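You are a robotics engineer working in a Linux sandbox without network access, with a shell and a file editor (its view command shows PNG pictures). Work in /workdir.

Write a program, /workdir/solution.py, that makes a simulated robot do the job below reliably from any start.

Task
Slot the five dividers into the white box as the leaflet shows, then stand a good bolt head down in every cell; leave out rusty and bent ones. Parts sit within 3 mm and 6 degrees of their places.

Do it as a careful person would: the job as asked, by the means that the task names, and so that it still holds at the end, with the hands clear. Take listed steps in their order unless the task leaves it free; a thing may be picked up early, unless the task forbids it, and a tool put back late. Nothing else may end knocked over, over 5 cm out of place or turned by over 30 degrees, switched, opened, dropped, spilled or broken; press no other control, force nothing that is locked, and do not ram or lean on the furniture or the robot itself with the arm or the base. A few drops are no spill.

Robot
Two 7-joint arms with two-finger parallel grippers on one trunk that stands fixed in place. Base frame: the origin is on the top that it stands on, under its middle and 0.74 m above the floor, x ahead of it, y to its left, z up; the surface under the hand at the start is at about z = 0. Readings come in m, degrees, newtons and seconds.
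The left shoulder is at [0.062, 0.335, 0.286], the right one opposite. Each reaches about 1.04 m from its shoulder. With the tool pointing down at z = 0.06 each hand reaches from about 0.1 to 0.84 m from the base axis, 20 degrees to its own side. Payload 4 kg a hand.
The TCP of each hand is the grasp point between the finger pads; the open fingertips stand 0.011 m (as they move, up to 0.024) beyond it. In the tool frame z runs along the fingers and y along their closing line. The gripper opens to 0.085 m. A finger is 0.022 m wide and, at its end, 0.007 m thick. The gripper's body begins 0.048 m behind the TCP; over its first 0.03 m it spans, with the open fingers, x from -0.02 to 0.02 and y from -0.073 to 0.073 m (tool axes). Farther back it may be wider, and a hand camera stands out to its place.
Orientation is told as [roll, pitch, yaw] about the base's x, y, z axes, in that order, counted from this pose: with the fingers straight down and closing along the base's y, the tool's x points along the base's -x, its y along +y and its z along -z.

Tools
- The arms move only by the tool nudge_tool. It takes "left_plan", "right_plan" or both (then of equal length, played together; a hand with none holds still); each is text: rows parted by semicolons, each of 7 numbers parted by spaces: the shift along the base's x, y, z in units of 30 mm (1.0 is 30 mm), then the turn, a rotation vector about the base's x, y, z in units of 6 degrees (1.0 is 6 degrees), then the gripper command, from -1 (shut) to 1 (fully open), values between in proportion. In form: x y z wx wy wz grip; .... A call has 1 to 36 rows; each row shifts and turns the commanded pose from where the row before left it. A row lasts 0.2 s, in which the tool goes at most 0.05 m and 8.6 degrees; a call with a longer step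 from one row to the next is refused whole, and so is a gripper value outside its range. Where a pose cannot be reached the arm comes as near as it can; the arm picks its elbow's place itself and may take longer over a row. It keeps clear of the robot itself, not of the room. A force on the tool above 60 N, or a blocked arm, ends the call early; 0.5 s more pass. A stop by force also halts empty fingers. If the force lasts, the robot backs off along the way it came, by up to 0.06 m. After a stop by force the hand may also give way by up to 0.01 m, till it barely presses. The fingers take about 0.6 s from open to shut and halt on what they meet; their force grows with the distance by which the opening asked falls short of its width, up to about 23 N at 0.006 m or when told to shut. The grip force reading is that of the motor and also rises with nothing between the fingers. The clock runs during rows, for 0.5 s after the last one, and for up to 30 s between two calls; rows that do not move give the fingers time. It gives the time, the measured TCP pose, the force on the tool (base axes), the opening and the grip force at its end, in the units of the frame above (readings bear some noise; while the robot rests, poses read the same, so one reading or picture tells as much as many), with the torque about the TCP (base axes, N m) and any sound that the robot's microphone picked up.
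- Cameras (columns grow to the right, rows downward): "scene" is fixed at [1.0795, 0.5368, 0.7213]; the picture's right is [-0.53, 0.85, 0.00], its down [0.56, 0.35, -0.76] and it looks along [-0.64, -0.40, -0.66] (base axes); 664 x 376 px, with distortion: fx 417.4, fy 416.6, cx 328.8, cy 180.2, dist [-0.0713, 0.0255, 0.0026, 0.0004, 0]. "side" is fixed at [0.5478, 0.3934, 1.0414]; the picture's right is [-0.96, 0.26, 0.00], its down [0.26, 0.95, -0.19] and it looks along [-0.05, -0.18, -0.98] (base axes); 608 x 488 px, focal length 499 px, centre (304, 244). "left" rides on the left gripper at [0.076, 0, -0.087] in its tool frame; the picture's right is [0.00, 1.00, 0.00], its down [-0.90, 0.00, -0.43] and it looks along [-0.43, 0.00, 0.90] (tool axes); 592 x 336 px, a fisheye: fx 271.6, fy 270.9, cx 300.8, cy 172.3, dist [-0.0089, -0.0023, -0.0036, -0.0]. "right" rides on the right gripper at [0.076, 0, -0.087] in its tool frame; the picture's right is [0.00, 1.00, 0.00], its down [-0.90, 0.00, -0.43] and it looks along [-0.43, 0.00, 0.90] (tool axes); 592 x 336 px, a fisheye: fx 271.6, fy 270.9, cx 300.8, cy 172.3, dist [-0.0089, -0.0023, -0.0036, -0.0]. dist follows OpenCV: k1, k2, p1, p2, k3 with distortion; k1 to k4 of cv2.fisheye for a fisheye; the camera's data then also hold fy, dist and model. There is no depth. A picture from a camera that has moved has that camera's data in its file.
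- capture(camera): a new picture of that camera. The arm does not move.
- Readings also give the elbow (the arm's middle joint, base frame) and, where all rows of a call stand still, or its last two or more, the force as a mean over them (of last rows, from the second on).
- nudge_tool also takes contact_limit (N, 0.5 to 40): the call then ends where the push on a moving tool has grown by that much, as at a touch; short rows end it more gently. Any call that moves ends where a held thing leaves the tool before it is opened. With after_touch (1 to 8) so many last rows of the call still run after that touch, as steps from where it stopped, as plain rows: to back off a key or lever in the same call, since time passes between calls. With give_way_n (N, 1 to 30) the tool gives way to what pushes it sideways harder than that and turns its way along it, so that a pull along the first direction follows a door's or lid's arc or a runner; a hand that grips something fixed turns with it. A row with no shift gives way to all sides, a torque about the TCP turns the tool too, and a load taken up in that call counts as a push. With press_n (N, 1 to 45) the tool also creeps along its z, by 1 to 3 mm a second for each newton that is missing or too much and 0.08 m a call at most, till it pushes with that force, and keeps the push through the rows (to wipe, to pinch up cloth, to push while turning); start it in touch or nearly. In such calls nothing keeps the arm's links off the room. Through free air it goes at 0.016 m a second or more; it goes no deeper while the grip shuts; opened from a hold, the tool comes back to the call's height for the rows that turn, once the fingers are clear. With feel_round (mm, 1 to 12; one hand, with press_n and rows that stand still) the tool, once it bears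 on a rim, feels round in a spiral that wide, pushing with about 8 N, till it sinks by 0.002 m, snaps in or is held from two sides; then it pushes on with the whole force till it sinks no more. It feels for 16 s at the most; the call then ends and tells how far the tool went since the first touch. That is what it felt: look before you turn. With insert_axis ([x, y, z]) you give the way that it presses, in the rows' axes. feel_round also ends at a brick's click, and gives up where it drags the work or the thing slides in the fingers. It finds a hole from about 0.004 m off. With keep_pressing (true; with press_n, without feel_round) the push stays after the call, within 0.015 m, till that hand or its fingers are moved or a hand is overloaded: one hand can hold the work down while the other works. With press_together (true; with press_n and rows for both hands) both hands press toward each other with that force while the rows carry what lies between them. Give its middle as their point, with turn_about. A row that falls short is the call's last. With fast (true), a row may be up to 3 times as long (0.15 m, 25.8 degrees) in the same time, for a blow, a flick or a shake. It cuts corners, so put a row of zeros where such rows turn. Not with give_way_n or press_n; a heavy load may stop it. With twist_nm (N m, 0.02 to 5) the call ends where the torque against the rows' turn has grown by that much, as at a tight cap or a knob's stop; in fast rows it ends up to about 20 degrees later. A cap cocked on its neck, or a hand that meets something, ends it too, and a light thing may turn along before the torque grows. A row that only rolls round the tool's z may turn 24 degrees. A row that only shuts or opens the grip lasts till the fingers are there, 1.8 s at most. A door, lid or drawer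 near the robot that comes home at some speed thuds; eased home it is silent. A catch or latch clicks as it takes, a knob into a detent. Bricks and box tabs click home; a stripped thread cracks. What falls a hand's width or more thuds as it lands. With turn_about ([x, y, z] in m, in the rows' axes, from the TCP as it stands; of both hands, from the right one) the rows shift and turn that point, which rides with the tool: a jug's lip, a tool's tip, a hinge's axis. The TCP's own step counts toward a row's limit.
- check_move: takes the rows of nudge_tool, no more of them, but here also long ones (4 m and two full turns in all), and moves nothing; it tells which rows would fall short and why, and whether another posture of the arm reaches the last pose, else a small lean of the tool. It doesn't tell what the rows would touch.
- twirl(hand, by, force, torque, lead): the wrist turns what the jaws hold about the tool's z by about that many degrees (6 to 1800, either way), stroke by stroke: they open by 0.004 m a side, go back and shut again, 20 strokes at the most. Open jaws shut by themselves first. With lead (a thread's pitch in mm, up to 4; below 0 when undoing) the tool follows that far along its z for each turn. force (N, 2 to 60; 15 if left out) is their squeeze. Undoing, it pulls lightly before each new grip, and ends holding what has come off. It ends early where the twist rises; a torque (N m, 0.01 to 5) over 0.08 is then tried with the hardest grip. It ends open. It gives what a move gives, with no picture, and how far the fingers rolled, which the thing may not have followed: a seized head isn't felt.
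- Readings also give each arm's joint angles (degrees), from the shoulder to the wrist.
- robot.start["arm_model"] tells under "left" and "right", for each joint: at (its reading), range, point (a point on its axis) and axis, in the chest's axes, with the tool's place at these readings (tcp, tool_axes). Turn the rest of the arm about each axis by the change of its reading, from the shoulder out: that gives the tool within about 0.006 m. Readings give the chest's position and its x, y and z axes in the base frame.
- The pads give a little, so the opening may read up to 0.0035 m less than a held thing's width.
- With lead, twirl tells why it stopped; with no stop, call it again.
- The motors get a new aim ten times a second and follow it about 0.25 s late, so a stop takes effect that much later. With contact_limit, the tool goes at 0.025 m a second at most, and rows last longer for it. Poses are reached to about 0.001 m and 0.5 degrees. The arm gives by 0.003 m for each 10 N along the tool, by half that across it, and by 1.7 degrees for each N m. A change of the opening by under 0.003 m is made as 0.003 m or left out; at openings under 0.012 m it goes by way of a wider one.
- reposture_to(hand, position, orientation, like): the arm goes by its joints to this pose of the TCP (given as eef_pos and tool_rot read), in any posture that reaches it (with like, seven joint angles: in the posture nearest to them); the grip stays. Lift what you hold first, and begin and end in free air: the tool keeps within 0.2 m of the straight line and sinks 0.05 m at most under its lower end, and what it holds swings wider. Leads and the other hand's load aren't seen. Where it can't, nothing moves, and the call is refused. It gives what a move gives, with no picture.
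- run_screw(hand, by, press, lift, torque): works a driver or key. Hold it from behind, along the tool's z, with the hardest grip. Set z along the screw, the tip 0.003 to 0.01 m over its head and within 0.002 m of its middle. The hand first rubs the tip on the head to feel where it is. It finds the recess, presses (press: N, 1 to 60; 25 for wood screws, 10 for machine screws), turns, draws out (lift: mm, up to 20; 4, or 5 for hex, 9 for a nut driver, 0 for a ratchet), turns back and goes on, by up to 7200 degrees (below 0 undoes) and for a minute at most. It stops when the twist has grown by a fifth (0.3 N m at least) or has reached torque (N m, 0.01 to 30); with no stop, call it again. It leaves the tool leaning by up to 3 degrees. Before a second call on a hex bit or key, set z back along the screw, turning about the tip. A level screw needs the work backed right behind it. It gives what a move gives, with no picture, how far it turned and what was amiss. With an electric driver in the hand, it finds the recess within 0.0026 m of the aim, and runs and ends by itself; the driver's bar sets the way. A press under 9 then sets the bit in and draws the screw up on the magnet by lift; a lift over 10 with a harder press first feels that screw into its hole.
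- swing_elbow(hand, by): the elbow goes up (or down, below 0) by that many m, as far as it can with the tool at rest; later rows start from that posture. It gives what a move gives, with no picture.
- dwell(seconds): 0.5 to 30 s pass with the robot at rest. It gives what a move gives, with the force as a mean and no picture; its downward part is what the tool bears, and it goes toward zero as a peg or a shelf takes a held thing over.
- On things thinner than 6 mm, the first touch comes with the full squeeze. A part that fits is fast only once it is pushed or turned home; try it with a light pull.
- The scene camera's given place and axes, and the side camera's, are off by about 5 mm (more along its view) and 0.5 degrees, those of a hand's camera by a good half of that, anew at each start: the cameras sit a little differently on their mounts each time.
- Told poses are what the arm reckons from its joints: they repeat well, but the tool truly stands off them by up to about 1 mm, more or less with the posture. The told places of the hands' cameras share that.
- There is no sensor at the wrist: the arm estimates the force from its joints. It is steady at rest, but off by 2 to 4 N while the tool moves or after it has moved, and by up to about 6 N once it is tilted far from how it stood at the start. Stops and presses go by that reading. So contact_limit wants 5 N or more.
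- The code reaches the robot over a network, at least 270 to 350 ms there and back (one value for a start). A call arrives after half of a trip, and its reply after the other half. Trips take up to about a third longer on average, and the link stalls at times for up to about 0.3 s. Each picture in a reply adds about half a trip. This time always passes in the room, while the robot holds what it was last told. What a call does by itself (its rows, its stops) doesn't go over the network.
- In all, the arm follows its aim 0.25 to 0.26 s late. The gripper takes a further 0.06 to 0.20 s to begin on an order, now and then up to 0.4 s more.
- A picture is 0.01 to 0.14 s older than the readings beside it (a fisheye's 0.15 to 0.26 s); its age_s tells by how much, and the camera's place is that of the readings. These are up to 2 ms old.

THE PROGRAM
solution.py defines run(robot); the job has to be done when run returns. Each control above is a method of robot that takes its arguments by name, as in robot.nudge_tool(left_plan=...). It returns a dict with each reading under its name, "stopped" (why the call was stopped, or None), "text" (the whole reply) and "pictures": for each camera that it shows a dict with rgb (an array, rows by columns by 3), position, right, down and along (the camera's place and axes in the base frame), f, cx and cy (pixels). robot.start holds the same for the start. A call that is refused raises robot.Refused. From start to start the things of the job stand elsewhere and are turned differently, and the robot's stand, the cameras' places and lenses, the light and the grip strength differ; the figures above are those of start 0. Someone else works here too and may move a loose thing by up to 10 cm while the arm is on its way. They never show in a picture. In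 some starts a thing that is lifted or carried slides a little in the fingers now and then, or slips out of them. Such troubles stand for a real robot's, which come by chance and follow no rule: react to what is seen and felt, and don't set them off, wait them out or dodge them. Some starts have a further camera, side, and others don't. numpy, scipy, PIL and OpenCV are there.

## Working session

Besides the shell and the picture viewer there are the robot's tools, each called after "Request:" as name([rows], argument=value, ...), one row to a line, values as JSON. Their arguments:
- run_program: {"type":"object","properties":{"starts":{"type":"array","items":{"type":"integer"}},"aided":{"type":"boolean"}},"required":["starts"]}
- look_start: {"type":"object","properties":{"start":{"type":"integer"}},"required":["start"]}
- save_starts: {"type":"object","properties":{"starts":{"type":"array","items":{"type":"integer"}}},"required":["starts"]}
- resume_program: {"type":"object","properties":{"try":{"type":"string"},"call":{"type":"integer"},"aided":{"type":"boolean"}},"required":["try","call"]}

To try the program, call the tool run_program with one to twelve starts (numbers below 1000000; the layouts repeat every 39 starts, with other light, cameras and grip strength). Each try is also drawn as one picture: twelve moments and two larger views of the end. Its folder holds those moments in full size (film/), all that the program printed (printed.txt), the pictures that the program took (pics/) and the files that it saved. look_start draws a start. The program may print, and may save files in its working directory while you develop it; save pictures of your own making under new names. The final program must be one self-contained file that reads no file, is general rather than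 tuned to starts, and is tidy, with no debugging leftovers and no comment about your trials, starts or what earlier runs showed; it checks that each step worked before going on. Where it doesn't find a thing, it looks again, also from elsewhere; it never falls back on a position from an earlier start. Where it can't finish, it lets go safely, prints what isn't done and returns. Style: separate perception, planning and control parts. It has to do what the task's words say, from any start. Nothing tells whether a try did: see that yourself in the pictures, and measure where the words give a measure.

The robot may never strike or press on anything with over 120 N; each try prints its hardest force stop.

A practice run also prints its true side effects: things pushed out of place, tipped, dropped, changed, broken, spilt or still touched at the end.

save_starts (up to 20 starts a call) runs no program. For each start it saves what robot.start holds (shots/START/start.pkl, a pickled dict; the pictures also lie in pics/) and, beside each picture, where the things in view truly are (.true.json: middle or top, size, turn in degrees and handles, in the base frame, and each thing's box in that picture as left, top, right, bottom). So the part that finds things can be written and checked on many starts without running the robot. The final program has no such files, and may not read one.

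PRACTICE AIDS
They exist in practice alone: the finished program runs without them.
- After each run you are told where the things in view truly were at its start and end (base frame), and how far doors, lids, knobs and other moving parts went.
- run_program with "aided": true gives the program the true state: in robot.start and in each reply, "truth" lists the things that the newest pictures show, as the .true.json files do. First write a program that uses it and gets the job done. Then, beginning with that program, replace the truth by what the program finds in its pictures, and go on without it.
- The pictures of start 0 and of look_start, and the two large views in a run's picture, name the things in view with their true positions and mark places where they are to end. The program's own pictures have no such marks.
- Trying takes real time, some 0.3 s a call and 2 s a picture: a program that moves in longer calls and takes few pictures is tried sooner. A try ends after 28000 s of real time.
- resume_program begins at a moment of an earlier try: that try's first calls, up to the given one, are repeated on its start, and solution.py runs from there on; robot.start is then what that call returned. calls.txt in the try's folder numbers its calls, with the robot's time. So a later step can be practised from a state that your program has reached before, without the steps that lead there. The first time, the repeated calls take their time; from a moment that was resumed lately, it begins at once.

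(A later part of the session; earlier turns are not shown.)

```bash
cd /workdir; cat src/p3*
```

```text
def fit_rack(views, guess, reaches=(16, 10, 5, 2)):
    def shape(values, view):
        return plate_shape(RACK_HALF, RACK_Z, values, view)
    return fit_shape(views, shape, guess, (0.01, 0.01, 0.1), reaches)


POCKET_EDGES = joined([circle(x, y, TRAY_Z, POCKET_RADIUS, 1, "log warm", 12) for x, y in POCKETS])


def fit_tray(views, guess, reaches=(16, 10, 5)):
    def shape(values, view):
        return plate_shape(TRAY_HALF, TRAY_Z, values, view) + [everywhere(POCKET_EDGES.at(level(values)))]

    rough = fit_shape(views, lambda values, view: shape(values, view)[:2], guess, (0.01, 0.01, 0.1), reaches)
    return fit_shape(views, shape, rough.values, (0.003, 0.003, 0.03), (3, 2))


# ======================================================================================
# Perception: dividers
# ======================================================================================

def top_spans(kind):
    """The stretches of a divider's light top edge; the long one's is broken by its slots."""
    end = DIVIDER_LENGTH[kind] / 2 - CHAMFER[0]
    slots = np.array([-CELL_PITCH, 0.0, CELL_PITCH] if kind == "long" else [])
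    return list(zip([-end, *slots + SLOT_MOUTH], [*slots - SLOT_MOUTH, end]))


def top_edges(kind):
    half = DIVIDER_THICKNESS / 2
    return joined([line((a + 0.003, s * half, 0), (b - 0.003, s * half, 0), (0, -s, 0), "log warm", 0.004)
                   for a, b in top_spans(kind) for s in (-1, 1)])


TOP_EDGES = {kind: top_edges(kind) for kind in DIVIDER_LENGTH}


def fit_divider_line(views, slot):
    """The frame `slot`, shifted sideways and turned onto a divider's top edge in the pictures."""
    def shape(values, view):
        return [everywhere(TOP_EDGES["short"].at(slot @ level((0.0, *values))))]
    return slot @ level((0.0, *fit_shape(views, shape, (0, 0), (0.003, 0.02), (4, 2)).values))


def ridge_profile(views, frame, xs):
    """Whether a light, thin top edge shows at each x along a frame's x axis: above 0 if so, 0 if it is hidden."""
    total, count = 0.0, 1e-6
    for view in views:
        left, middle, right = (frame.points(np.c_[xs, np.full((len(xs), 2), (y, 0))]) for y in (-0.003, 0, 0.003))
        light = [view.sample(view.channels["log warm"], view.project(p)) for p in (left, middle, right)]
        ridge = np.mean([np.tanh(np.maximum(light[1] - light[k], 0) / 25) for k in (0, 2)], 0) - 0.35
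        total, count = total + ridge * view.sees(middle), count + view.sees(middle)
    return total / count


SHIFTS = np.linspace(-0.03, 0.03, 121)


def divider_merits(views, frame, kind):
    """For each of SHIFTS along a frame's x axis, how much of a divider's top edge shows there, in metres."""
    step = 0.0005
    xs = np.arange(-0.11, 0.11, step)
    covered = np.any([(xs > a + SHIFTS[:, None]) & (xs < b + SHIFTS[:, None]) for a, b in top_spans(kind)], 0)
    return step * covered @ ridge_profile(views, frame, xs)


def find_racked_dividers(views, rack):
    found = []
    for y in RACK_PITCH * np.arange(-2, 3):
        frame = fit_divider_line(views, level(rack) @ level((0, y, 0), PLATE_Z + DIVIDER_HEIGHT))
        merit, shift, kind = max((merit, shift, kind) for kind in DIVIDER_LENGTH
                                 for merit, shift in zip(divider_merits(views, frame, kind), SHIFTS))
        if merit > 0.02:
            found.append(Part(kind, frame @ level((shift, 0, 0))))
    return found


def find_racked_divider(view, divider):
    """A close look along a divider in the rack; None if it isn't there."""
    frame = fit_divider_line([view], divider.frame)
    merits = divider_merits([view], frame, divider.kind)
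    return Part(divider.kind, frame) if np.interp(0, SHIFTS, merits) > max(0.02, 0.75 * merits.max()) else None


def find_seated_divider(view, goal):
    """The divider in the grooves of `goal`, however high or askew it sits there, or None.
    The camera has to look at its face."""
    def frame(values):
        return goal.frame @ Frame(values[..., :1] * UP, rotation("y", values[..., 1]))

    def shape(values, view):
        return [everywhere(TOP_EDGES[goal.kind].at(frame(values)))]

    guesses = combinations(np.arange(0, 0.05, 0.001), deg(np.arange(-20, 20.1, 1.0)))
    guesses = guesses[np.abs(np.sin(guesses[:, 1])) * DIVIDER_LENGTH[goal.kind] / 2 <= guesses[:, 0] + 0.002]
    guess = best_guess(view, shape, guesses, penalty=0.1 * (guesses[:, 0] > 0.002))
    fit = fit_shape([view], shape, guess, (0.003, 0.03), (2, 2))
    return Part(goal.kind, frame(fit.values)) if fit.share > 0.45 else None


def divider_marks(kind, toward):
    """Where the light changes along a held divider; the camera is on its `toward` (1 or -1) end."""
    marks = [(DIVIDER_LENGTH[kind] / 2, CHAMFER[1] - DIVIDER_HEIGHT, -1)]
    if kind == "long":
        (far, far_slot), *_, (near_slot, near) = top_spans(kind)
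        marks += [(near, 0, -1), (near_slot, 0, 1), (far_slot, 0, -1), (far, 0, 1)]
    return joined([line((toward * x, -0.0005, z), (toward * x, 0.0005, z), (toward * bright, 0, 0), "log warm", 0.0005)
                   for x, z, bright in marks])


# ======================================================================================
# Perception: bolts
# ======================================================================================

HEAD_EDGES = rectangle(HEAD_HALF, HEAD_HEIGHT - BOLT_LENGTH, -1, "steel", 0.0015, 0.001)
TIP_EDGES = circle(0, 0, 0, TIP_RADIUS, -1, "blue", 24)


def bolt_shape(frame, view):
    """The head's top face, the shank's two flanks and the far rim of the tip, as the camera sees them."""
    eye = frame.inverse().points(view.position[None])
    toward = eye * [1, 1, 0] / np.linalg.norm(eye[..., :2], axis=-1, keepdims=True)
    side = np.cross(UP, toward)
    head, sight = HEAD_EDGES.points, eye - HEAD_EDGES.points
    nearest = -(head * sight)[..., :2].sum(-1) / ((sight[..., :2] ** 2).sum(-1) + 1e-12)
    passing = head + np.clip(nearest, 0, -head[:, 2] / sight[..., 2])[..., None] * sight
    in_sight = np.linalg.norm(passing[..., :2], axis=-1) > SHANK_RADIUS + 0.001
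    sign, depth = combinations((-1, 1), np.arange(0.004, 0.046, 0.003)).T[..., None]
    flanks = Edges(sign * SHANK_RADIUS * side - depth * UP, UP[None], -sign * side, "steel")
    angle = np.linspace(-1, 1, 9)[:, None]
    radial = np.sin(angle) * side - np.cos(angle) * toward
    tip = Edges(TIP_RADIUS * radial, np.cross(UP, radial), -radial, "steel")
    return [(HEAD_EDGES.at(frame), in_sight), everywhere(flanks.at(frame)), everywhere(tip.at(frame))]


def standing_frame(place, values):
    """A bolt's frame; the values are its tip's x and y in the frame `place`, its yaw, and its lean about x and y."""
    axes = rotation("x", values[..., 3]) @ rotation("y", values[..., 4]) @ rotation("z", values[..., 2])
    return place @ Frame(values[..., :3] * [1, 1, 0], axes)


def find_pocketed_bolt(view, bolt, others):
    """A close look at a bolt in the tray, among the `others` that may stand in the way; None if it isn't there."""
    def distance(part):
        return np.linalg.norm((part.top - view.position)[:2])

    def shape(values, view):
        return bolt_shape(standing_frame(bolt.frame, values), view)

    ring = circle(0, 0, 0, SHANK_RADIUS, 1, "steel", 8).points
    shank = np.vstack([ring, ring + (HEAD_HEIGHT - BOLT_LENGTH) * UP])
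    nearer = [other.frame.points(shank) for other in others if distance(other) < distance(bolt) - 0.005]
    clear = view.clear & ~view.silhouette(nearer, 1)
    shifts = np.linspace(-0.003, 0.003, 7)
    guess = best_guess(view, shape, combinations(shifts, shifts, deg(np.arange(-90, 90, 6)), [0], [0]), clear)
    fit = fit_shape([view], shape, guess, (0.003, 0.003, 0.15, 0.007, 0.007), (3, 2, 2), [clear])
    found = Part("bolt", bolt.frame @ level(fit.values[:3]))
    return found if fit.shares[0] > 0.5 and fit.share > 0.5 and not is_rusty([view], found) else None


def find_seated_bolt(view, goal):
    """The bolt in the cell of `goal`, upright or leaning on a wall, or None. The camera has to look
    nearly straight down into the cell, where the tip is bright and the head lies in the shade."""
    def tip_shape(values, view):
        return [everywhere(TIP_EDGES.at(goal.frame @ level(values)))]

    def head_shape(values, view):
        edges, in_sight = bolt_shape(standing_frame(goal.frame, values), view)[0]
        return [(replace(edges, channel="log blue"), in_sight)]

    shifts = np.arange(-0.016, 0.0161, 0.0007)
    guess = best_guess(view, tip_shape, combinations(shifts, shifts, [0]))
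    x, y, _ = fit_shape([view], tip_shape, guess, (0.002, 0.002, 1e-6), (3, 2)).values
    red, _, blue = view.colours(goal.frame.points(0.6 * TIP_EDGES.points + [x, y, 0])).T
    global DBG
    DBG = [x, y, np.percentile(blue,20), np.percentile(blue/red,20)]
    if np.mean((blue > 60) & (blue > 0.75 * red)) < 0.8:
        return None
    leans = deg([0, *range(-22, -11), *range(12, 23)])
    leans = leans[(np.abs(y + BOLT_LENGTH * np.sin(leans)) < CELL_HALF - HEAD_HALF[1] + 0.002) | (leans == 0)]
    guesses = combinations([x], [y], deg(np.arange(-90, 90, 4)), leans, [0]) 
    guesses = (guesses[:, None] + combinations([0], [0], [0], deg([-1, 0, 1]), deg([-1, 0, 1]))).reshape(-1, 5)
    guess = best_guess(view, head_shape, guesses, penalty=0.25 * (np.abs(guesses[:, 3]) > deg(6)))
    fit = fit_shape([view], head_shape, guess, (1e-6, 1e-6, 0.15, 0.03, 0.03), (3, 2, 2))
    frame = standing_frame(goal.frame, fit.values)
    DBG += [fit.share, *(goal.frame.inverse() @ frame).points(-0.06 * UP)[:2], fit.values[2]]
    if abs(fit.values[3]) < deg(6):
        frame = Frame(frame.points(-BOLT_LENGTH / 2 * UP) + BOLT_LENGTH / 2 * UP, rotation("z", frame.yaw))
    return Part("bolt", frame)


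def is_rusty(views, bolt, depth=BOLT_LENGTH / 2):
    """Bright steel is about as blue as it is red; rust, and the wood behind a missing bolt, are far less blue."""
    points = bolt.frame.points(-np.linspace(0, depth, 12)[:, None] * UP)
    colours = np.vstack([view.colours(points)[view.sees(points)] for view in views])
    return not len(colours) or np.median((colours[:, 2] + 5) / (colours[:, 0] + 5)) < 0.78


def is_bent(views, bolt):
    """Whether the views agree on a bright disc, the tip, anywhere but upright over the head."""
    grid = ground_grid(bolt.top[:2], (0.026, 0.026), 0.001)
    radius = np.hypot(*np.mgrid[-8:9, -8:9])
    disc, ring = (radius <= 4.5).astype(np.float32), ((radius >= 6.5) & (radius <= 8)).astype(np.float32)
    bright = np.min([view.from_above(view.channels["blue"], grid, bolt.top[2]) for view in views], 0)
    inner, outer = (cv2.filter2D(bright, -1, k / k.sum()) for k in (disc, ring))
    merit = (inner - 0.3 * outer)[6:-6, 6:-6]
    tip = grid[6:-6, 6:-6][np.unravel_index(merit.argmax(), merit.shape)]
    return np.linalg.norm(tip - bolt.top[:2]) > 0.005


def pocket_places(tray):
    """A bolt as it would stand in each pocket."""
    return [Part("bolt", level(tray) @ level((x, y, 0), PLATE_Z + BOLT_LENGTH)) for x, y in POCKETS]


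def views_of_tip(views, bolt):
    around = bolt.frame.points(corners((-0.012, 0.012), (-0.012, 0.012), (0,)))
    return [view for view in views if view.sees(around).all()]


# ======================================================================================
# Perception: a part between the fingers
# ======================================================================================

def slid(grasp, slide):
    """A held part's frame in the tool's after it has slid: along the tool's x, y and z, then swung
    about the closing line, then twisted about its own upright."""
    swing = Frame(PINCH_AT + slide[..., :3], rotation("y", slide[..., 3])) @ Frame(-PINCH_AT, np.eye(3))
    return swing @ grasp @ Frame(np.zeros(3), rotation("z", slide[..., 4]))


def find_slide(view, kind, grasp):
    """How far a part has slid between the fingers since it was gripped as `grasp`."""
    clear = np.ones_like(view.clear)
    toward = np.sign(grasp.inverse().points(CAMERA_AT))

    def shape(slide, view):
        frame = view.tool @ slid(grasp, slide)
        if kind != "bolt":
            return [everywhere(divider_marks(kind, toward[0]).at(frame))]
        (x, y), (head, _, tip) = HEAD_HALF, bolt_shape(frame, view)
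        foot = line((0.001 - x, toward[1] * y, -BOLT_LENGTH), (x - 0.001, toward[1] * y, -BOLT_LENGTH),
                    (0, -toward[1], 0), "steel", 0.0015)
        return [head, everywhere(foot.at(frame)), tip]

    if kind == "bolt":
        guesses = combinations(np.arange(-0.004, 0.0041, 0.001), [0], [0, 0.003, 0.005, 0.007, 0.009, 0.011],
                               deg([0, -3, 3, -5, 5, -7, 7, -9, 9, -11, 11]), deg(np.arange(-24, 25, 4)))
    else:
        guesses = combinations(np.arange(-0.008, 0.0081, 0.0005), [0], np.arange(-0.001, 0.0121, 0.001),
                               deg([0, -2, 2, -3, 3, -4, 4, -6, 6, -8, 8]), [0])
    unlikely = np.abs(guesses) @ [20, 0, 8, 0.5, 0.05] + 0.2 * (guesses[:, 3] != 0) + 0.04 * (guesses[:, 2] > 0.002)
    guess = best_guess(view, shape, guesses, clear, unlikely)
    if kind != "bolt":
        return guess
    return fit_shape([view], shape, guess, (0.001, 0.0005, 0.0001, deg(0.05), deg(6)), (2, 2), [clear]).values
```

```bash
cd /workdir; cat src/p4* src/p5*
```

```text
# ======================================================================================
# Planning
# ======================================================================================

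HIGH_Z = 0.38
CARRY_Z = {"long": 0.085, "short": 0.085, "bolt": 0.102}
WRIST_TO_TCP = 0.31
WRIST_RANGE = (0.262, 0.714)
PITCHES = deg([0, 5, -5, 10, -10, 15, -15, 20, -20, 25, -25, 30, -30])
CHANGE_OF_ARMS = deg(4)


def raised(pose, height):
    return pose + [0, 0, height, 0, 0, 0]


def glide(start, end, step):
    """Poses, one a row, that lead from start to end and ease in and out."""
    change = end - start
    rows = max(np.linalg.norm(change[:3]) / step, np.abs(change[3:]).sum() / deg(8))
    weights = np.ones(max(1, int(np.ceil(rows - 0.01))))
    if rows > 1.5:
        weights = np.r_[0.5, weights[1:], 0.5]
    return [start + share * change for share in np.cumsum(weights) / weights.sum()]


def grasp_for(kind, pitch):
    """A part's frame in the tool's when it is held by its top, the hand leaning by `pitch` about its closing
    line. The fingers close on a divider's faces, and on a bolt's shank in line with its head."""
    hand = rotation("z", np.pi / 2 if kind == "bolt" else 0.0) @ rotation("y", pitch) @ TOOL_DOWN
    return Frame(PINCH_AT, np.eye(3)) @ Frame(-GRIP_DEPTH / 2 * UP, hand).inverse()


def holding_pose(part, grasp, near_yaw):
    """The pose of a hand that holds a part as `grasp`; of the two ways round, the one near `near_yaw`."""
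    poses = []
    for flip in (0.0, np.pi):
        tool = part.frame @ level((0, 0, flip)) @ grasp.inverse()
        roll, pitch, yaw = Rotation.from_matrix(tool.axes @ TOOL_DOWN).as_euler("xyz")
        poses.append(np.r_[tool.origin, roll, pitch, near_yaw + wrap(yaw - near_yaw)])
    return min(poses, key=lambda pose: abs(pose[5] - near_yaw))


def carry_lift(part):
    """How far a part has to rise to pass over everything in the row."""
    return max(CARRY_Z[part.kind] - (part.top[2] - HEIGHT[part.kind]), 0.02)


def misfit(part, goal):
    """How far a part is from its goal: its worst point's distance, and the angle."""
    relative = goal.frame.inverse() @ part.frame
    relative = relative @ level((0, 0, wrap(relative.yaw, np.pi) - relative.yaw))
    half = DIVIDER_LENGTH.get(part.kind, 0.0) / 2
    points = corners((-half, half), (0,), (0, -HEIGHT[part.kind]))
    return (np.linalg.norm(relative.points(points) - points, axis=1).max(),
            Rotation.from_matrix(relative.axes).magnitude())


class Reach:
    """Where an arm can hold its hand with the fingers pointing more or less down."""

    def __init__(self, shoulder):
        self.shoulder = shoulder

    def bearing(self, point):
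        return np.arctan2(point[1] - self.shoulder[1], point[0] - self.shoulder[0])

    def easy_yaw(self, point, yaw=None):
        """The yaw with the wrist in the middle of its range, or the one in line with `yaw` nearest to it."""
        middle = self.bearing(point) - np.pi
        return middle if yaw is None else middle + wrap(yaw - middle, np.pi)

    def margin(self, pose):
        distance = np.linalg.norm(tool_frame(pose).points(-WRIST_TO_TCP * UP) - self.shoulder)
        return min(distance - WRIST_RANGE[0], WRIST_RANGE[1] - distance)

    def nearest(self, pose):
        """The pose, shifted toward or away from the shoulder as far as it takes to reach it."""
        outward = np.r_[rotation("z", self.bearing(pose))[:, 0], 0, 0, 0]
        shifts = sorted(np.arange(-0.5, 0.3, 0.005), key=abs)
        return next((pose + s * outward for s in shifts if self.margin(pose + s * outward) >= 0), pose)

    def rest(self):
        point = self.shoulder + [0.32, 0.06 * np.sign(self.shoulder[1]), 0.0]
        return np.array([point[0], point[1], HIGH_Z, 0, 0, self.easy_yaw(point)])

    def hold(self, part, grasp):
        """The pose that holds a part where it is, and by what margin the arm reaches it and can lift from it."""
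        easy = self.easy_yaw(part.top)
        poses = [holding_pose(part, grasp, easy + turn) for turn in deg([0, -35, 35])]
        margins = [min(self.margin(pose), self.margin(raised(pose, carry_lift(part)))) for pose in poses]
        best = np.argmax(np.minimum(margins, 0))
        return poses[best], margins[best]

    def best_grasp(self, *parts):
        """The most upright grasp with which the arm reaches a part in all the given places, and its cost."""
        options = []
        for pitch in PITCHES:
            grasp = grasp_for(parts[0].kind, pitch)
            shortfall = -min(self.hold(part, grasp)[1] for part in parts)
            if shortfall <= 0:
                return grasp, abs(pitch)
            options.append((grasp, 1 + 100 * shortfall + abs(pitch)))
        return min(options, key=lambda option: option[1])


def viewpoint(point, yaw, height, slant=deg(16)):
    """The pose whose camera sees a point from `height` above it, `slant` off the vertical."""
    pose = np.array([0, 0, 0, 0, 0, yaw], float)
    camera = point + height * (UP - np.tan(slant) * rotation("z", yaw)[:, 0])
    pose[:3] = camera - tool_frame(pose).points(CAMERA_AT)
    return pose


def plan_transfer(reaches, at_work, parts, goals):
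    """Which arm (by its reach) should bring which part to which goal next, and with what grasp.
    An arm first takes what is easy for it and hard for the other one."""
    options = []
    for reach, other in (reaches, reaches[::-1]):
        def hardship(part):
            return reach.best_grasp(part)[1], other.hold(part, grasp_for(part.kind, 0.0))[1]

        part, goal = min(parts, key=hardship), min(goals, key=hardship)
        grasp, cost = reach.best_grasp(part, goal)
        options.append((cost + CHANGE_OF_ARMS * (reach is not at_work), reach, part, goal, grasp))
    return min(options, key=lambda option: option[0])[1:]


# ======================================================================================
# Control: one arm
# ======================================================================================

class Trouble(Exception):
    """A step did not work."""


class Arm:
    """Moves one hand through poses (x, y, z, roll, pitch, yaw) and takes its pictures."""

    def __init__(self, robot, name):
        self.robot, self.name = robot, name
        model = robot.start["arm_model"][name]
        self.reach = Reach(np.add(robot.start["chest position"], model["point"][1]))
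        self.sense = np.sign(model["axis"][0][2])
        self.reading = robot.start
        self.aim = self.pose
        self.opening = FULL_OPENING
        self.mount = None

    @property
    def pose(self):
        return np.r_[self.reading[self.name + "_eef_pos"], deg(self.reading[self.name + "_tool_rot"])]

    @property
    def width(self):
        return self.reading[self.name + "_grip_width"]

    def holds(self, kind):
        return self.opening == 0 and abs(self.width - THICKNESS[kind]) < 0.0017

    def view_of(self, picture):
        return View(picture, self.mount, tool_frame(self.pose), self.width)

    def look(self):
        return self.view_of(self.robot.capture(camera=self.name)["pictures"][self.name])

    def _row(self, start, end):
        spin = Rotation.from_matrix(tool_frame(end).axes @ tool_frame(start).axes.T).as_rotvec(degrees=True)
        numbers = [*(end[:3] - start[:3]) / 0.03, *spin / 6, 2 * self.opening / FULL_OPENING - 1]
        return " ".join(f"{n:.4f}" for n in numbers)

    def _send(self, rows, **options):
        for first in range(0, len(rows), 36):
            plan = {self.name + "_plan": ";".join(rows[first:first + 36])}
            self.reading = self.robot.nudge_tool(**plan, **options)
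            if self.reading["stopped"]:
                break
        return self.reading["stopped"]

    def _rebase(self):
        """Take the measured pose as the one that the next rows start from."""
        self.aim = self.aim - self.miss(self.aim)

    def miss(self, target):
        difference = target - self.pose
        return np.r_[difference[:3], wrap(difference[3:])]

    def move(self, *targets, step=0.04, rest=1, opening=None, **options):
        """Go through the targets. Gives why the arm stopped early, or None."""
        if opening is not None:
            self.opening = opening
        poses = [self.aim]
        for target in targets:
            poses += glide(poses[-1], np.array(target, float), step)
        poses += [poses[-1]] * rest
        stopped = self._send([self._row(a, b) for a, b in zip(poses, poses[1:])], **options)
        self.aim = poses[-1]
        miss = self.miss(self.aim)
        if stopped or np.linalg.norm(miss[:3]) > 0.004 or np.abs(miss[3:]).max() > deg(2):
            self.aim = min(poses, key=lambda pose: np.linalg.norm(self.miss(pose) * [1, 1, 1, 0.1, 0.1, 0.1]))
            self._rebase()
        return stopped

    def go(self, *targets, **options):
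        """A move through free air, which nothing should stop."""
        stopped = self.move(*targets, **options)
        if stopped:
            raise Trouble(stopped)

    def feel(self, target):
        """Go slowly toward the target until something is in the way. Gives the height that is left."""
        self.move(target, step=0.01, contact_limit=10)
        return -self.miss(target)[2]

    def settle(self):
        """Take out what friction leaves between the aim and the measured pose."""
        for _ in range(3):
            miss = self.miss(self.aim)
            if np.linalg.norm(miss[:2]) < 0.0006 and np.abs(miss[3:]).max() < deg(0.45):
                return
            stopped = self._send([self._row(self.aim - 0.7 * miss, self.aim), self._row(self.aim, self.aim)])
            if stopped:
                self._rebase()
                raise Trouble(stopped)

    def grip(self, opening):
        self.opening = opening
        if self._send([self._row(self.aim, self.aim)] * 2):
            self._rebase()

    def rise(self, z):
        """Straight up to the height z, if the hand is lower."""
        if self.aim[2] < z:
            self.move(raised(self.aim, z - self.aim[2]), step=0.02, rest=0)

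    def park(self):
        self.move(self.reach.nearest(raised(self.aim, HIGH_Z - self.aim[2])), self.reach.rest())

    def unfold(self):
        """Go to the resting pose with the elbow up and the wrist in the middle of its range."""
        self.rise(HIGH_Z)
        rest = self.reach.rest()
        like = [self.sense * np.degrees(self.reach.bearing(rest)), 10, 0, 85, 0, 85, 0]
        self.reading = self.robot.reposture_to(hand=self.name, position=rest[:3].tolist(),
                                               orientation=np.degrees(wrap(rest[3:])).tolist(), like=like)
        self.aim = rest
        self._rebase()
```

```bash
cd /workdir; cat src/p6*; cat dev/dbg.py
```

```text
# ======================================================================================
# Control: looking round the workplace
# ======================================================================================

WORKTOP = ((0.5, 0.0), (0.4, 0.45))
FITS = {"box": fit_box, "rack": fit_rack, "tray": fit_tray}
LEAST_SHARE = {"box": 0.6, "rack": 0.4, "tray": 0.28}
SURVEY_HEIGHT = {"box": 0.2, "rack": 0.19, "tray": 0.25}
CLEAR_Z = 0.135


class Workplace:
    """Knows where the box, the rack and the tray stand. One arm at a time works over them."""

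    def __init__(self, robot):
        self.robot = robot
        self.arms = [Arm(robot, name) for name in ("left", "right")]
        self.arm = None
        self.places = {}
        self.measured = set()

    def middle(self, name):
        return np.r_[self.places[name][:2], RIM_Z]

    def get_ready(self):
        pictures = self.robot.start["pictures"]
        views = [View(pictures["scene"])] + [arm.view_of(pictures[arm.name]) for arm in self.arms]
        for name in ("box", "tray", "rack"):
            self.places[name] = find_roughly(name, views, *WORKTOP, 0.003, list(self.places.values()))[0]
        for arm in self.arms:
            arm.unfold()

    def use(self, arm):
        if arm is not self.arm:
            if self.arm:
                self.arm.park()
            self.arm, box = arm, self.middle("box")
            arm.go(arm.reach.nearest(np.r_[box[:2], HIGH_Z, 0, 0, arm.reach.easy_yaw(box)]), rest=0)
        if arm.mount is None:
            self.calibrate()

    def look_from(self, pose):
        self.arm.go(self.arm.reach.nearest(pose), rest=2, opening=self.arm.opening and FULL_OPENING)
        return self.arm.look()

    def viewpoints(self, arm, point, yaw, height):
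        """Two viewpoints, a quarter turn apart."""
        yaws = [arm.reach.easy_yaw(point, yaw + turn) for turn in (0, np.pi / 2)]
        return [viewpoint(point, y, height, deg(18)) for y in sorted(yaws, key=lambda y: abs(y - arm.aim[5]))]

    def look_round(self, point, yaw, height):
        return [self.look_from(pose) for pose in self.viewpoints(self.arm, point, yaw, height)]

    def search(self, name):
        """Look for a thing all over the worktop again, with the fixed camera and from high above."""
        print(f"Looking again for the {name}.")
        last = self.places[name]
        views = self.look_round(self.middle(name), last[2], 0.4)
        views.append(View(self.robot.capture(camera="scene")["pictures"]["scene"]))
        place = find_roughly(name, views, *WORKTOP, 0.003, [self.places[n] for n in self.measured - {name}])[0]
        self.places[name] = np.r_[place[:2], last[2] + wrap(place[2] - last[2], np.pi)]

    def accept(self, name, fit):
        if fit.weakest < LEAST_SHARE[name]:
            return False
        self.places[name] = fit.values[:3]
        self.measured.add(name)
        return True

    def calibrate(self):
        for _ in range(3):
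            box = self.middle("box")
            views = [self.look_from(viewpoint(box, self.arm.reach.easy_yaw(box) + deg(turn), height))
                     for turn, height in ((-110, 0.18), (-40, 0.25), (40, 0.16), (110, 0.2))]
            fit = calibrate_mount(views, self.places["box"])
            if self.accept("box", fit):
                self.arm.mount = fit.values[3:]
                return
            self.search("box")
        raise Trouble("the box is not to be found")

    def measure(self, name):
        """Find a thing's exact place, wherever it has gone. Gives the views that show it."""
        for _ in range(3):
            views = self.look_round(self.middle(name), self.places[name][2], SURVEY_HEIGHT[name])
            if self.accept(name, FITS[name](views, self.places[name])):
                return views
            self.search(name)
        raise Trouble(f"the {name} is not to be found")

    def look_at_box(self, pose_for):
        """A picture from `pose_for(box)` that shows the box where it is thought to be."""
        for _ in range(3):
            self.arm.go(self.arm.reach.nearest(pose_for(self.places["box"])), rest=2)
            view = self.arm.look()
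            if self.accept("box", fit_box([view], self.places["box"], (6, 3, 2))):
                return view
            self.measure("box")
        raise Trouble("the box does not stay where it is")

    def survey(self, holder):
        """The dividers in the rack, or the good bolts in the tray."""
        def shortfall(arm):
            poses = self.viewpoints(arm, self.middle(holder), self.places[holder][2], SURVEY_HEIGHT[holder])
            return max(0, *(-arm.reach.margin(pose) for pose in poses)) + 0.015 * (arm is not self.arm)

        self.use(min(self.arms, key=shortfall))
        views = self.measure(holder)
        if holder == "rack":
            return find_racked_dividers(views, self.places["rack"])
        bolts = []
        for bolt in pocket_places(self.places["tray"]):
            if len(views_of_tip(views, bolt)) < 2:
                views += self.look_round(bolt.top, bolt.frame.yaw + np.pi / 4, 0.2)
            seen = views_of_tip(views, bolt)
            if seen and not is_rusty(seen, bolt) and not is_bent(seen, bolt):
                bolts.append(bolt)
        return bolts

    def inspect(self, seat):
        """The part that is in a seat, or None."""
        def pose_for(box):
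            goal = seat.goal(box)
            yaw = self.arm.reach.easy_yaw(goal.top, goal.frame.yaw + np.pi / 2)
            return viewpoint(goal.top, yaw, *((0.14, deg(8)) if seat.kind == "bolt" else (0.16, deg(26))))

        view = self.look_at_box(pose_for)
        return (find_seated_bolt if seat.kind == "bolt" else find_seated_divider)(view, seat.goal(self.places["box"]))


# ======================================================================================
# Control: the job
# ======================================================================================

HOLDER = {"long": "rack", "short": "rack", "bolt": "tray"}
GRIP_OPENING = {"long": 0.025, "short": 0.025, "bolt": 0.03}
RELEASE_OPENING = {"long": 0.014, "short": 0.014, "bolt": 0.022}
WELL_SEATED = (0.0022, deg(4))
MOST_FAILURES = 6


class Job:
    def __init__(self, robot):
        self.robot = robot
        self.work = Workplace(robot)
        self.stock = {}
        self.filled = set()

    @property
    def arm(self):
        return self.work.arm

    def goal(self, seat):
        return seat.goal(self.work.places["box"])

    def do(self):
        self.work.get_ready()
        for kind in ("long", "short", "bolt"):
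            self.fill_all([seat for seat in DIVIDER_SEATS + BOLT_SEATS if seat.kind == kind])

    def fill_all(self, seats):
        failures = 0
        while empty := [seat for seat in seats if seat not in self.filled]:
            try:
                self.fill_next(empty)
                failures = 0
            except Trouble as trouble:
                print("Trouble:", trouble)
                self.stock.clear()
                failures += 1
                if failures == MOST_FAILURES:
                    raise
                self.arm.rise(CLEAR_Z)

    def parts(self, kind):
        holder = HOLDER[kind]
        if not any(part.kind == kind for part in self.stock.get(holder, [])):
            self.stock[holder] = self.work.survey(holder)
        return [part for part in self.stock[holder] if part.kind == kind]

    def plan(self, parts, seats):
        goals = {self.goal(seat): seat for seat in seats}
        reaches = [arm.reach for arm in self.work.arms]
        reach, part, goal, grasp = plan_transfer(reaches, self.arm.reach, parts, list(goals))
        self.work.use(self.work.arms[reaches.index(reach)])
        return part, goals[goal], grasp

    def fill_next(self, seats):
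        kind = seats[0].kind
        parts = self.parts(kind)
        if not parts:
            raise Trouble(f"no part is left for the {seats[0]}")
        part, seat, grasp = self.plan(parts, seats)
        self.stock[HOLDER[kind]].remove(part)
        part = self.approach(part, grasp)
        for _ in range(4):
            self.take(part, grasp)
            self.put(seat, grasp)
            part = self.work.inspect(seat)
            if part is None:
                raise Trouble(f"the {seat} is not in its seat")
            if np.less_equal(misfit(part, self.goal(seat)), WELL_SEATED).all():
                self.filled.add(seat)
                return
            print(f"The {seat} sits badly; setting it again.")
            grasp = self.arm.reach.best_grasp(part)[0]
            self.arm.go(raised(self.arm.reach.hold(part, grasp)[0], 0.04), opening=RELEASE_OPENING[kind])
        raise Trouble(f"the {seat} does not stay in its place")

    def approach(self, part, grasp):
        """Hover over a part in its holder and see where exactly it is."""
        pose = self.arm.reach.hold(part, grasp)[0]
        self.arm.go(raised(pose, 0.04 if part.kind == "bolt" else 0.075), rest=2, opening=GRIP_OPENING[part.kind])
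        view = self.arm.look()
        if part.kind == "bolt":
            found = find_pocketed_bolt(view, part, self.stock["tray"])
        else:
            found = find_racked_divider(view, part)
        if not found:
            raise Trouble(f"a part is no longer where it was in the {HOLDER[part.kind]}")
        return found

    def take(self, part, grasp):
        pose = holding_pose(part, grasp, self.arm.aim[5])
        self.arm.go(raised(pose, 0.02))
        self.arm.settle()
        if self.arm.feel(pose) > 0.003:
            raise Trouble("the fingers met something on their way down")
        self.arm.grip(0)
        if not self.arm.holds(part.kind):
            self.arm.grip(GRIP_OPENING[part.kind])
            raise Trouble("the fingers did not close on the part")
        self.arm.go(raised(pose, 0.02), raised(pose, carry_lift(part)), step=0.02, rest=0)

    def put(self, seat, grasp):
        def hover(box):
            return raised(self.arm.reach.hold(seat.goal(box), grasp)[0], carry_lift(seat.goal(box)))

        for _ in range(4):
            view = self.work.look_at_box(hover)
            if not self.arm.holds(seat.kind):
                raise Trouble("the part has left the fingers")
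            held = slid(grasp, find_slide(view, seat.kind, grasp))
            pose = holding_pose(self.goal(seat), held, self.arm.aim[5])
            self.arm.go(raised(pose, 0.056), step=0.02)
            self.arm.settle()
            left = self.arm.feel(raised(pose, -0.001))
            if not self.arm.holds(seat.kind):
                raise Trouble("the part has left the fingers")
            if left < 0.022:
                self.arm.grip(RELEASE_OPENING[seat.kind])
                self.arm.rise(CLEAR_Z)
                return
            print(f"The {seat} caught on its way in; trying again.")
            self.arm.rise(pose[2] + 0.06)
        raise Trouble(f"the {seat} does not go in")

    def finish(self):
        if self.arm:
            self.arm.rise(CLEAR_Z)
            self.arm.park()
        for seat in DIVIDER_SEATS + BOLT_SEATS:
            if seat not in self.filled:
                print("Not done:", seat)
        if len(self.filled) == len(DIVIDER_SEATS + BOLT_SEATS):
            print("All five dividers and twelve bolts are in place.")


def run(robot):
    job = Job(robot)
    try:
        job.do()
    except (Trouble, robot.Refused) as trouble:
        print("Giving up:", trouble)
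    job.finish()


# ---- development only
import pickle as _pickle, time as _time, traceback as _tb
_LOG = open('log.txt', 'w'); _EV = []; _T = {}
np.set_printoptions(suppress=True, linewidth=220, precision=2)
_MM = np.array([1e3, 1e3, 1e3, 57.3, 57.3, 57.3])
def _n(): return len(_T['tap'].log) - 1
def _say(*a): print(f'[{_n()}]', *[round(x, 4) if isinstance(x, float) else x for x in a], file=_LOG, flush=True)
_print = print
def print(*a, **k):
    _print(*a, **k)
    if not k: _say('PRINT', *a)
class _Tap:
    def __init__(s, robot):
        s._r = robot; s.start = robot.start; s.log = [('start', {}, robot.start)]
    def __getattr__(s, n):
        f = getattr(s._r, n)
        if not callable(f) or n == 'Refused': return f
        def call(**k):
            out = f(**k); s.log.append((n, k, out))
            if out.get('stopped'):
                h = 'left' if 'left_plan' in k else 'right'
                _say('STOP', out['stopped'][:70], np.round(out[h + '_eef_pos'], 4).tolist(), out[h + '_wrist_force'], out[h + '_grip_width'], 't', out['clock'])
            snd = [x for x in out if 'sound' in x and out[x]]
            if snd: _say('SOUND', [out[x] for x in snd])
            return out
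        return call
def _rel(a, b):
    if a is None: return None
    r = b.frame.inverse() @ a.frame; r = r @ level((0, 0, wrap(r.yaw, np.pi) - r.yaw))
    return np.r_[r.origin, Rotation.from_matrix(r.axes).as_rotvec()] * _MM
def _plain(x):
    if isinstance(x, View): return ('view', x._call, x._mount)
    if isinstance(x, Part): return ('part', x.kind, x.frame.origin, x.frame.axes)
    if isinstance(x, Frame): return ('frame', x.origin, x.axes)
    if isinstance(x, Fit): return ('fit', x.values, x.shares, x.counts)
    if isinstance(x, (list, tuple)): return [_plain(y) for y in x]
    return x
_vi = View.__init__
def _view_init(s, picture, mount=None, *a, **k):
    _vi(s, picture, mount, *a, **k); s._call = _n(); s._mount = mount
View.__init__ = _view_init
def _watch(name, show):
    f = globals()[name]
    def g(*a, **k):
        out = f(*a, **k); _EV.append((name, _n(), _plain(a), _plain(out))); _say(' ', name, *show(out, *a)); return out
    globals()[name] = g
_watch('find_slide', lambda o, *a: [o * _MM[:5]])
_watch('find_pocketed_bolt', lambda o, v, b, *a: [_rel(o, b)])
_watch('find_racked_divider', lambda o, v, b: [_rel(o, b)])
_watch('find_seated_bolt', lambda o, v, b: [_rel(o, b)])
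_watch('find_seated_divider', lambda o, v, b: [_rel(o, b)])
_watch('find_racked_dividers', lambda o, *a: [[p.kind for p in o]])
_watch('fit_standing_bolt', lambda o, *a: [o[1].shares, o[1].counts])
_watch('find_roughly', lambda o, n, *a: [n, o[0].round(4).tolist(), o[1]])
_watch('calibrate_mount', lambda o, *a: [o.values[3:] * _MM, o.shares])
def _method(cls, name, show, before=False):
    f = getattr(cls, name)
    def g(s, *a, **k):
        if before: _say(name, *show(s, None, *a))
        out = f(s, *a, **k)
        if not before: _say(' ', name, *show(s, out, *a))
        return out
    setattr(cls, name, g)
_method(Workplace, 'accept', lambda s, o, n, fit: [n, o, fit.values[:3].round(4).tolist(), fit.shares, fit.counts])
_method(Workplace, 'survey', lambda s, o, n: [n, s.arm.name, len(o)])
_method(Arm, 'feel', lambda s, o, t: [s.miss(t) * _MM, s.reading[s.name + '_wrist_force'], s.width])
_method(Job, 'plan', lambda s, o, *a: ['======', s.arm.name, o[1], 'pitch', round(np.degrees(np.arccos(min(1, -o[2].axes[2, 2])))), o[0].top.round(3).tolist()])
_run = run
def run(robot):
    tap = _T['tap'] = _Tap(robot)
    try:
        _run(tap)
    except Exception:
        _say(_tb.format_exc()); raise
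    finally:
        _pickle.dump(tap.log, open('log.pkl', 'wb')); _pickle.dump(_EV, open('ev.pkl', 'wb'))
```

```bash
cd /workdir/dev; cat logs.py ev.py cam.py truth.py t30.py t26.py mk8.py; ls ../runs; nproc; free -g
```

```text
import pickle,numpy as np,cv2,glob
import sol as S
from cam import save
def load(run):
    return pickle.load(open(glob.glob(f'/workdir/runs/{run}/log.pkl')[0],'rb'))
def shots(log):
    """list of (call index, camera, picture, pose6, width)"""
    out=[];last={'left':log[0][2],'right':log[0][2]}
    for i,(n,k,r) in enumerate(log):
        if n=='capture':
            c=k['camera']
            if c in last:
                q=last[c]; out.append((i,c,r['pictures'][c],np.r_[q[c+'_eef_pos'],np.radians(q[c+'_tool_rot'])],q[c+'_grip_width']))
            else: out.append((i,c,r['pictures'][c],None,None))
        elif 'left_eef_pos' in r: last={'left':r,'right':r}
    return out
def view(sh,mount=None):
    i,c,p,pose,w=sh
    return S.View(p) if pose is None else S.View(p,mount,S.tool_frame(pose),w)
def draw(v,shape=None,sc=2,clear=None,crop=None):
    im=v.rgb.copy(); cl=v.clear if clear is None else clear
    im[~cl]=im[~cl]*0.6+np.array([0,0,90])
    im=cv2.resize(im.clip(0,255).astype(np.uint8),None,fx=sc,fy=sc,interpolation=cv2.INTER_CUBIC)
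    for e,u in shape or []:
        px,ac,sight,found=S.trace_edges(v,e,u,2.0,clear); p=v.project(e.points)
        hit=found&(np.abs(((p-px)*ac).sum(1))<1)
        for q,s,h in zip(p,sight,hit):
            if s: cv2.circle(im,tuple(np.round(((q+.5)*sc-.5)*4).astype(int)),4,(0,255,0) if h else (255,0,0),-1,shift=2)
    if crop is not None:
        c=((v.project(np.array(crop[0]))+.5)*sc).astype(int); h=crop[1]*sc
        im=cv2.copyMakeBorder(im,h,h,h,h,0)[max(0,c[1]):c[1]+2*h,max(0,c[0]):c[0]+2*h]
    return im
def survey(run):
    sh=shots(load(run)); out=[]; 
    def cal(part):
        vs=[view(s) for s in part]; c=np.mean([v.hand[0][:2] for v in vs],0)
        b,q=S.find_roughly('box',vs[:2],c,(0.06,0.06),0.003)
        return S.calibrate_mount(vs,b).values
    x=cal(sh[1:5]); d={'box':x[:3],'high':view(sh[0],x[3:]),'rack':[view(s,x[3:]) for s in sh[5:7]]}
    if len(sh)>12: x=cal(sh[8:12])
    d['tray']=[view(s,x[3:]) for s in sh[-5:-3]]; d['bolt']=[view(s,x[3:]) for s in sh[-3:]]
    return d

def calls(run,tag):
    import re
    return [int(re.search(r'call (\d+)',l).group(1)) for l in open(f'/workdir/runs/{run}/log.txt') if l.startswith(tag)]
def mounts(run,L=None):
    """calibrated mounts per arm from the first four pictures of each"""
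    sh=shots(L or load(run)); out={}
    for l in open(f'/workdir/runs/{run}/log.txt'):
        if ' cal [' in l:
            c=l.split()[0]; x=np.array(l.split('[')[1].split(']')[0].split(),float)
            out[c]=S.calibrate_mount([view(s) for s in sh if s[1]==c][:4],x[:3]).values
    return out
def dots(im,v,pts,sc,col=(0,255,0)):
    for q in v.project(pts): cv2.circle(im,tuple(np.round(((q+.5)*sc-.5)*4).astype(int)),4,col,-1,shift=2)
def big(v,sc): return cv2.resize(v.rgb.clip(0,255).astype(np.uint8),None,fx=sc,fy=sc,interpolation=cv2.INTER_CUBIC)
from logs import *
import os
def unplain(x,sh):
    if isinstance(x,tuple) and x and isinstance(x[0],str):
        if x[0]=='view': return view(sh[x[1]],x[2]) if x[1] in sh else None
        if x[0]=='part': return S.Part(x[1],S.Frame(x[2],x[3]))
        if x[0]=='frame': return S.Frame(x[1],x[2])
        if x[0]=='fit': return S.Fit(*x[1:])
    if isinstance(x,list): return [unplain(y,sh) for y in x]
    return x
def events(run,*names,L=None):
    L=L or load(run); sh={s[0]:s for s in shots(L)}
    for n,i,a,o in pickle.load(open(f'/workdir/runs/{run}/ev.pkl','rb')):
        if n in names: yield n,i,unplain(a,sh),unplain(o,sh)
def raw(run,*names):
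    """(name, call, shot, mount, other args, out) without building views"""
    L=load(run); sh={s[0]:s for s in shots(L)}
    return [(n,i,sh[a[0][1]],a[0][2],a[1:],o) for n,i,a,o in pickle.load(open(f'/workdir/runs/{run}/ev.pkl','rb')) if n in names]
MM=np.array([1e3,1e3,1e3,57.3,57.3,57.3])
def rel(a,b):
    if a is None: return None
    r=b.frame.inverse()@a.frame; r=r@S.level((0,0,S.wrap(r.yaw,np.pi)-r.yaw))
    return np.r_[r.origin,S.Rotation.from_matrix(r.axes).as_rotvec()]*MM
np.set_printoptions(precision=1,suppress=True,linewidth=200)
def label(im,t):
    im=np.ascontiguousarray(im); cv2.putText(im,t,(3,12),0,0.45,(255,255,0),1); return im
import numpy as np, json, cv2, pickle
from scipy.spatial.transform import Rotation as Rot
def loadpic(path):
    d=json.load(open(path.replace('.png','.json')))
    d['rgb']=cv2.imread(path)[:,:,::-1].copy()
    return d
class Cam:
    def __init__(s,p,corr=None):
        s.p=p; s.rgb=p['rgb']; s.C=np.array(p['position'],float)
        R=np.array([p['right'],p['down'],p['along']],float).T
        U,_,V=np.linalg.svd(R); s.R=U@V
        if corr is not None:
            s.C=s.C+s.R@corr[:3]; s.R=s.R@Rot.from_rotvec(corr[3:]).as_matrix()
        s.f=np.array([p['f'],p.get('fy',p['f'])]); s.c=np.array([p['cx'],p['cy']])
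        s.model=p.get('model'); s.k=np.array(p.get('dist',[0]*5),float)
    def proj(s,X):
        q=(np.asarray(X,float)-s.C)@s.R
        x,y,z=q[...,0],q[...,1],q[...,2]
        if s.model=='fisheye':
            r=np.hypot(x,y)+1e-12; t=np.arctan2(r,z); t2=t*t; k=s.k
            g=t*(1+t2*(k[0]+t2*(k[1]+t2*(k[2]+t2*k[3]))))/r
            u,v=x*g,y*g
        else:
            x=x/z;y=y/z;r2=x*x+y*y;k=s.k
            g=1+r2*(k[0]+r2*(k[1]+r2*k[4]))
            u=x*g+2*k[2]*x*y+k[3]*(r2+2*x*x); v=y*g+k[2]*(r2+2*y*y)+2*k[3]*x*y
        return np.stack([u,v],-1)*s.f+s.c
    def ray(s,uv):
        m=(np.asarray(uv,float)-s.c)/s.f
        if s.model=='fisheye':
            rd=np.linalg.norm(m,axis=-1,keepdims=True)+1e-12;t=rd.copy();k=s.k
            for _ in range(10):
                t2=t*t;t=rd/(1+t2*(k[0]+t2*(k[1]+t2*(k[2]+t2*k[3]))))
            q=np.concatenate([m/rd*np.sin(t),np.cos(t)],-1)
        else:
            K=np.array([[s.f[0],0,s.c[0]],[0,s.f[1],s.c[1]],[0,0,1]])
            m=cv2.undistortPoints(np.asarray(uv,float).reshape(-1,1,2),K,s.k).reshape(m.shape)
            q=np.concatenate([m,np.ones_like(m[...,:1])],-1)
        return q@s.R.T
    def onz(s,uv,z):
        d=s.ray(uv); return s.C+d*((z-s.C[2])/d[...,2:3])
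    def plane(s,o,a,b,na,nb,res,interp=cv2.INTER_CUBIC):
        i,j=np.meshgrid((np.arange(na)-(na-1)/2)*res,(np.arange(nb)-(nb-1)/2)*res)
        X=np.array(o)+i[...,None]*np.array(a)+j[...,None]*np.array(b)
        uv=s.proj(X).astype(np.float32)
        return cv2.remap(s.rgb,uv[...,0],uv[...,1],interp)
def grid(im,res,step=0.01):
    im=im.copy();h,w=im.shape[:2]
    for k in range(-40,41):
        u=int(round((w-1)/2+k*step/res));v=int(round((h-1)/2+k*step/res))
        if 0<=u<w:
            cv2.line(im,(u,0),(u,10),(0,255,0));cv2.putText(im,str(int(round(k*step*1000))),(u-10,22),0,0.35,(0,255,0))
        if 0<=v<h:
            cv2.line(im,(0,v),(10,v),(0,255,0));cv2.putText(im,str(int(round(-k*step*1000))),(12,v+4),0,0.35,(0,255,0))
        for l in range(-40,41):
            v=int(round((h-1)/2+l*step/res))
            if 0<=u<w and 0<=v<h: cv2.circle(im,(u,v),1,(0,255,255),-1)
    return im
def save(name,ims,cols=None):
    if not isinstance(ims,list): ims=[ims]
    cols=cols or len(ims)
    ims=[np.dstack([i]*3) if i.ndim==2 else i for i in ims]
    H=max(i.shape[0] for i in ims);W=max(i.shape[1] for i in ims)
    ims=[cv2.copyMakeBorder(np.ascontiguousarray(i),0,H-i.shape[0],0,W-i.shape[1],0) for i in ims]
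    while len(ims)%cols: ims.append(ims[0]*0)
    cv2.imwrite('/workdir/view/'+name,np.vstack([np.hstack(ims[i:i+cols]) for i in range(0,len(ims),cols)])[:,:,::-1])
import json,glob,pickle,numpy as np
from scipy.spatial.transform import Rotation
def truth(s):
    th={}
    for f in glob.glob(f'/workdir/shots/{s}/pics/*.true.json'):
        for t in json.load(open(f))['things']: th[(t['name'],tuple(t['centre']))]=t
    dv=[t for t in th.values() if 'divider' in t['name']]; bo=[t for t in th.values() if 'bolt' in t['name']]
    return dv,bo
def startviews(S,s):
    d=pickle.load(open(f'/workdir/shots/{s}/start.pkl','rb')); out={}
    for c,p in d['pictures'].items():
        out[c]=S.View(p,None,S.tool_frame(np.r_[d[c+'_eef_pos'],np.radians(d[c+'_tool_rot'])]),d[c+'_grip_width']) if c in('left','right') else S.View(p)
    return out
from ev import *
T=pickle.load(open('T8.pkl','rb'))
def bal(sh,m,w):
    p=dict(sh[2]); p['rgb']=p['rgb']*(220/w); return view((sh[0],sh[1],p,*sh[3:]),m)
for run,(ss,m,tray,w) in T.items():
    vs=[bal(x,m,w) for x in ss]; P=S.pocket_places(tray); F=[]
    for b in P:
        seen=S.views_of_tip(vs,b); sh=np.linspace(-0.003,0.003,7); G=S.combinations(sh,sh,[0],[0],[0]); fr=S.standing_frame(b.frame,G)
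        sc=np.array([[S.edge_strength(v,e).mean(-1) for e,u in S.bolt_shape(fr,v)[1:]] for v in seen]) # view, group, guess
        k=sc.sum((0,1)).argmax(); f=S.standing_frame(b.frame,G[k])
        col=np.array([np.median(v.colours(f.points(0.6*S.TIP_EDGES.points)),0) for v in seen])
        F.append([sc[:,0,k].min(),sc[:,1,k].min(),sc[:,:,k].mean(),col[:,2].min()/220,(col[:,2]/col[:,0]).min()])
    F=np.array(F); lab='ggggbgrggggrggg'; 
    if F[3,3]<F[11,3] and F[8,3]<F[6,3]: lab=lab[::-1]
    lab=np.array(list(lab)); np.set_printoptions(precision=2)
    print(run[2:],'good min',F[lab=='g'].min(0),'bent',F[lab=='b'][0],'rust max',F[lab=='r'].max(0))
from ev import *
import time,sys
D=pickle.load(open('E8.pkl','rb')); ims=[]; t=time.time()
for s,E in D.items():
    out=[]; R=[]
    for n,i,sh,m,a,o in E:
        if n!='find_seated_bolt': continue
        v=view(sh,m); g=unplain(a,{})[0]; b=S.find_seated_bolt(v,g); r=rel(b,g)
        ok=b is not None and np.less_equal(S.misfit(b,g),S.WELL_SEATED).all()
        sg=np.sign(g.frame.inverse().points(v.position)[1]); d=S.DBG
        if ok: R.append([d[0]*1e3*sg,d[1]*1e3*sg,d[5]*1e3*sg,d[6]*1e3*sg,57.3*S.wrap(d[7],np.pi),d[2],10*d[3],10*d[4]])
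        if not ok:
            im=big(v,3); c=((v.project(g.top-[0,0,0.03])+.5)*3).astype(int)
            if b: dots(im,v,b.frame.points(S.HEAD_EDGES.points[::2]),3); dots(im,v,b.frame.points(S.TIP_EDGES.points),3,(255,0,0))
            ims.append(label(cv2.copyMakeBorder(im,100,100,100,100,0)[c[1]:c[1]+200,c[0]:c[0]+200],f'{s}:{i} '+('None' if b is None else '%.1f %.0f'%(S.misfit(b,g)[0]*1e3,57.3*S.misfit(b,g)[1]))))
    if R: R=np.array(R); print(s,len(R),R[:,:5].mean(0),R[:,:5].std(0),R[:,5:].min(0))
print(time.time()-t,len(ims)); save('a.png',ims[:42],7)
from logs import *
import re
H=[]
for run in ['006_start0']+[f'007_start{s}' for s in (1,2,3,4,10,11)]:
    L=load(run); sh={s[0]:s for s in shots(L)}; M=mounts(run,L)
    kind=None
    for l in open(f'/workdir/runs/{run}/log.txt'):
        if l.startswith("('"): kind=l.split("'")[1]
        if l.startswith(' box'):
            i=int(re.search(r'call (\d+)',l).group(1)); H.append((run,i,kind,sh[i],M[sh[i][1]][3:]))
pickle.dump(H,open('H.pkl','wb'))
003_start0
004_start0
005_start0
005_start1
005_start10
005_start11
005_start34
006_start0
007_start1
007_start10
007_start11
007_start2
007_start3
007_start4
008_start0
008_start1
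008_start10
008_start11
008_start12
008_start13
008_start2
008_start5
008_start6
008_start7
008_start8
008_start9
2
               total        used        free      shared  buff/cache   available
Mem:               3           0           2           0           1           3
Swap:              0           0           0
```

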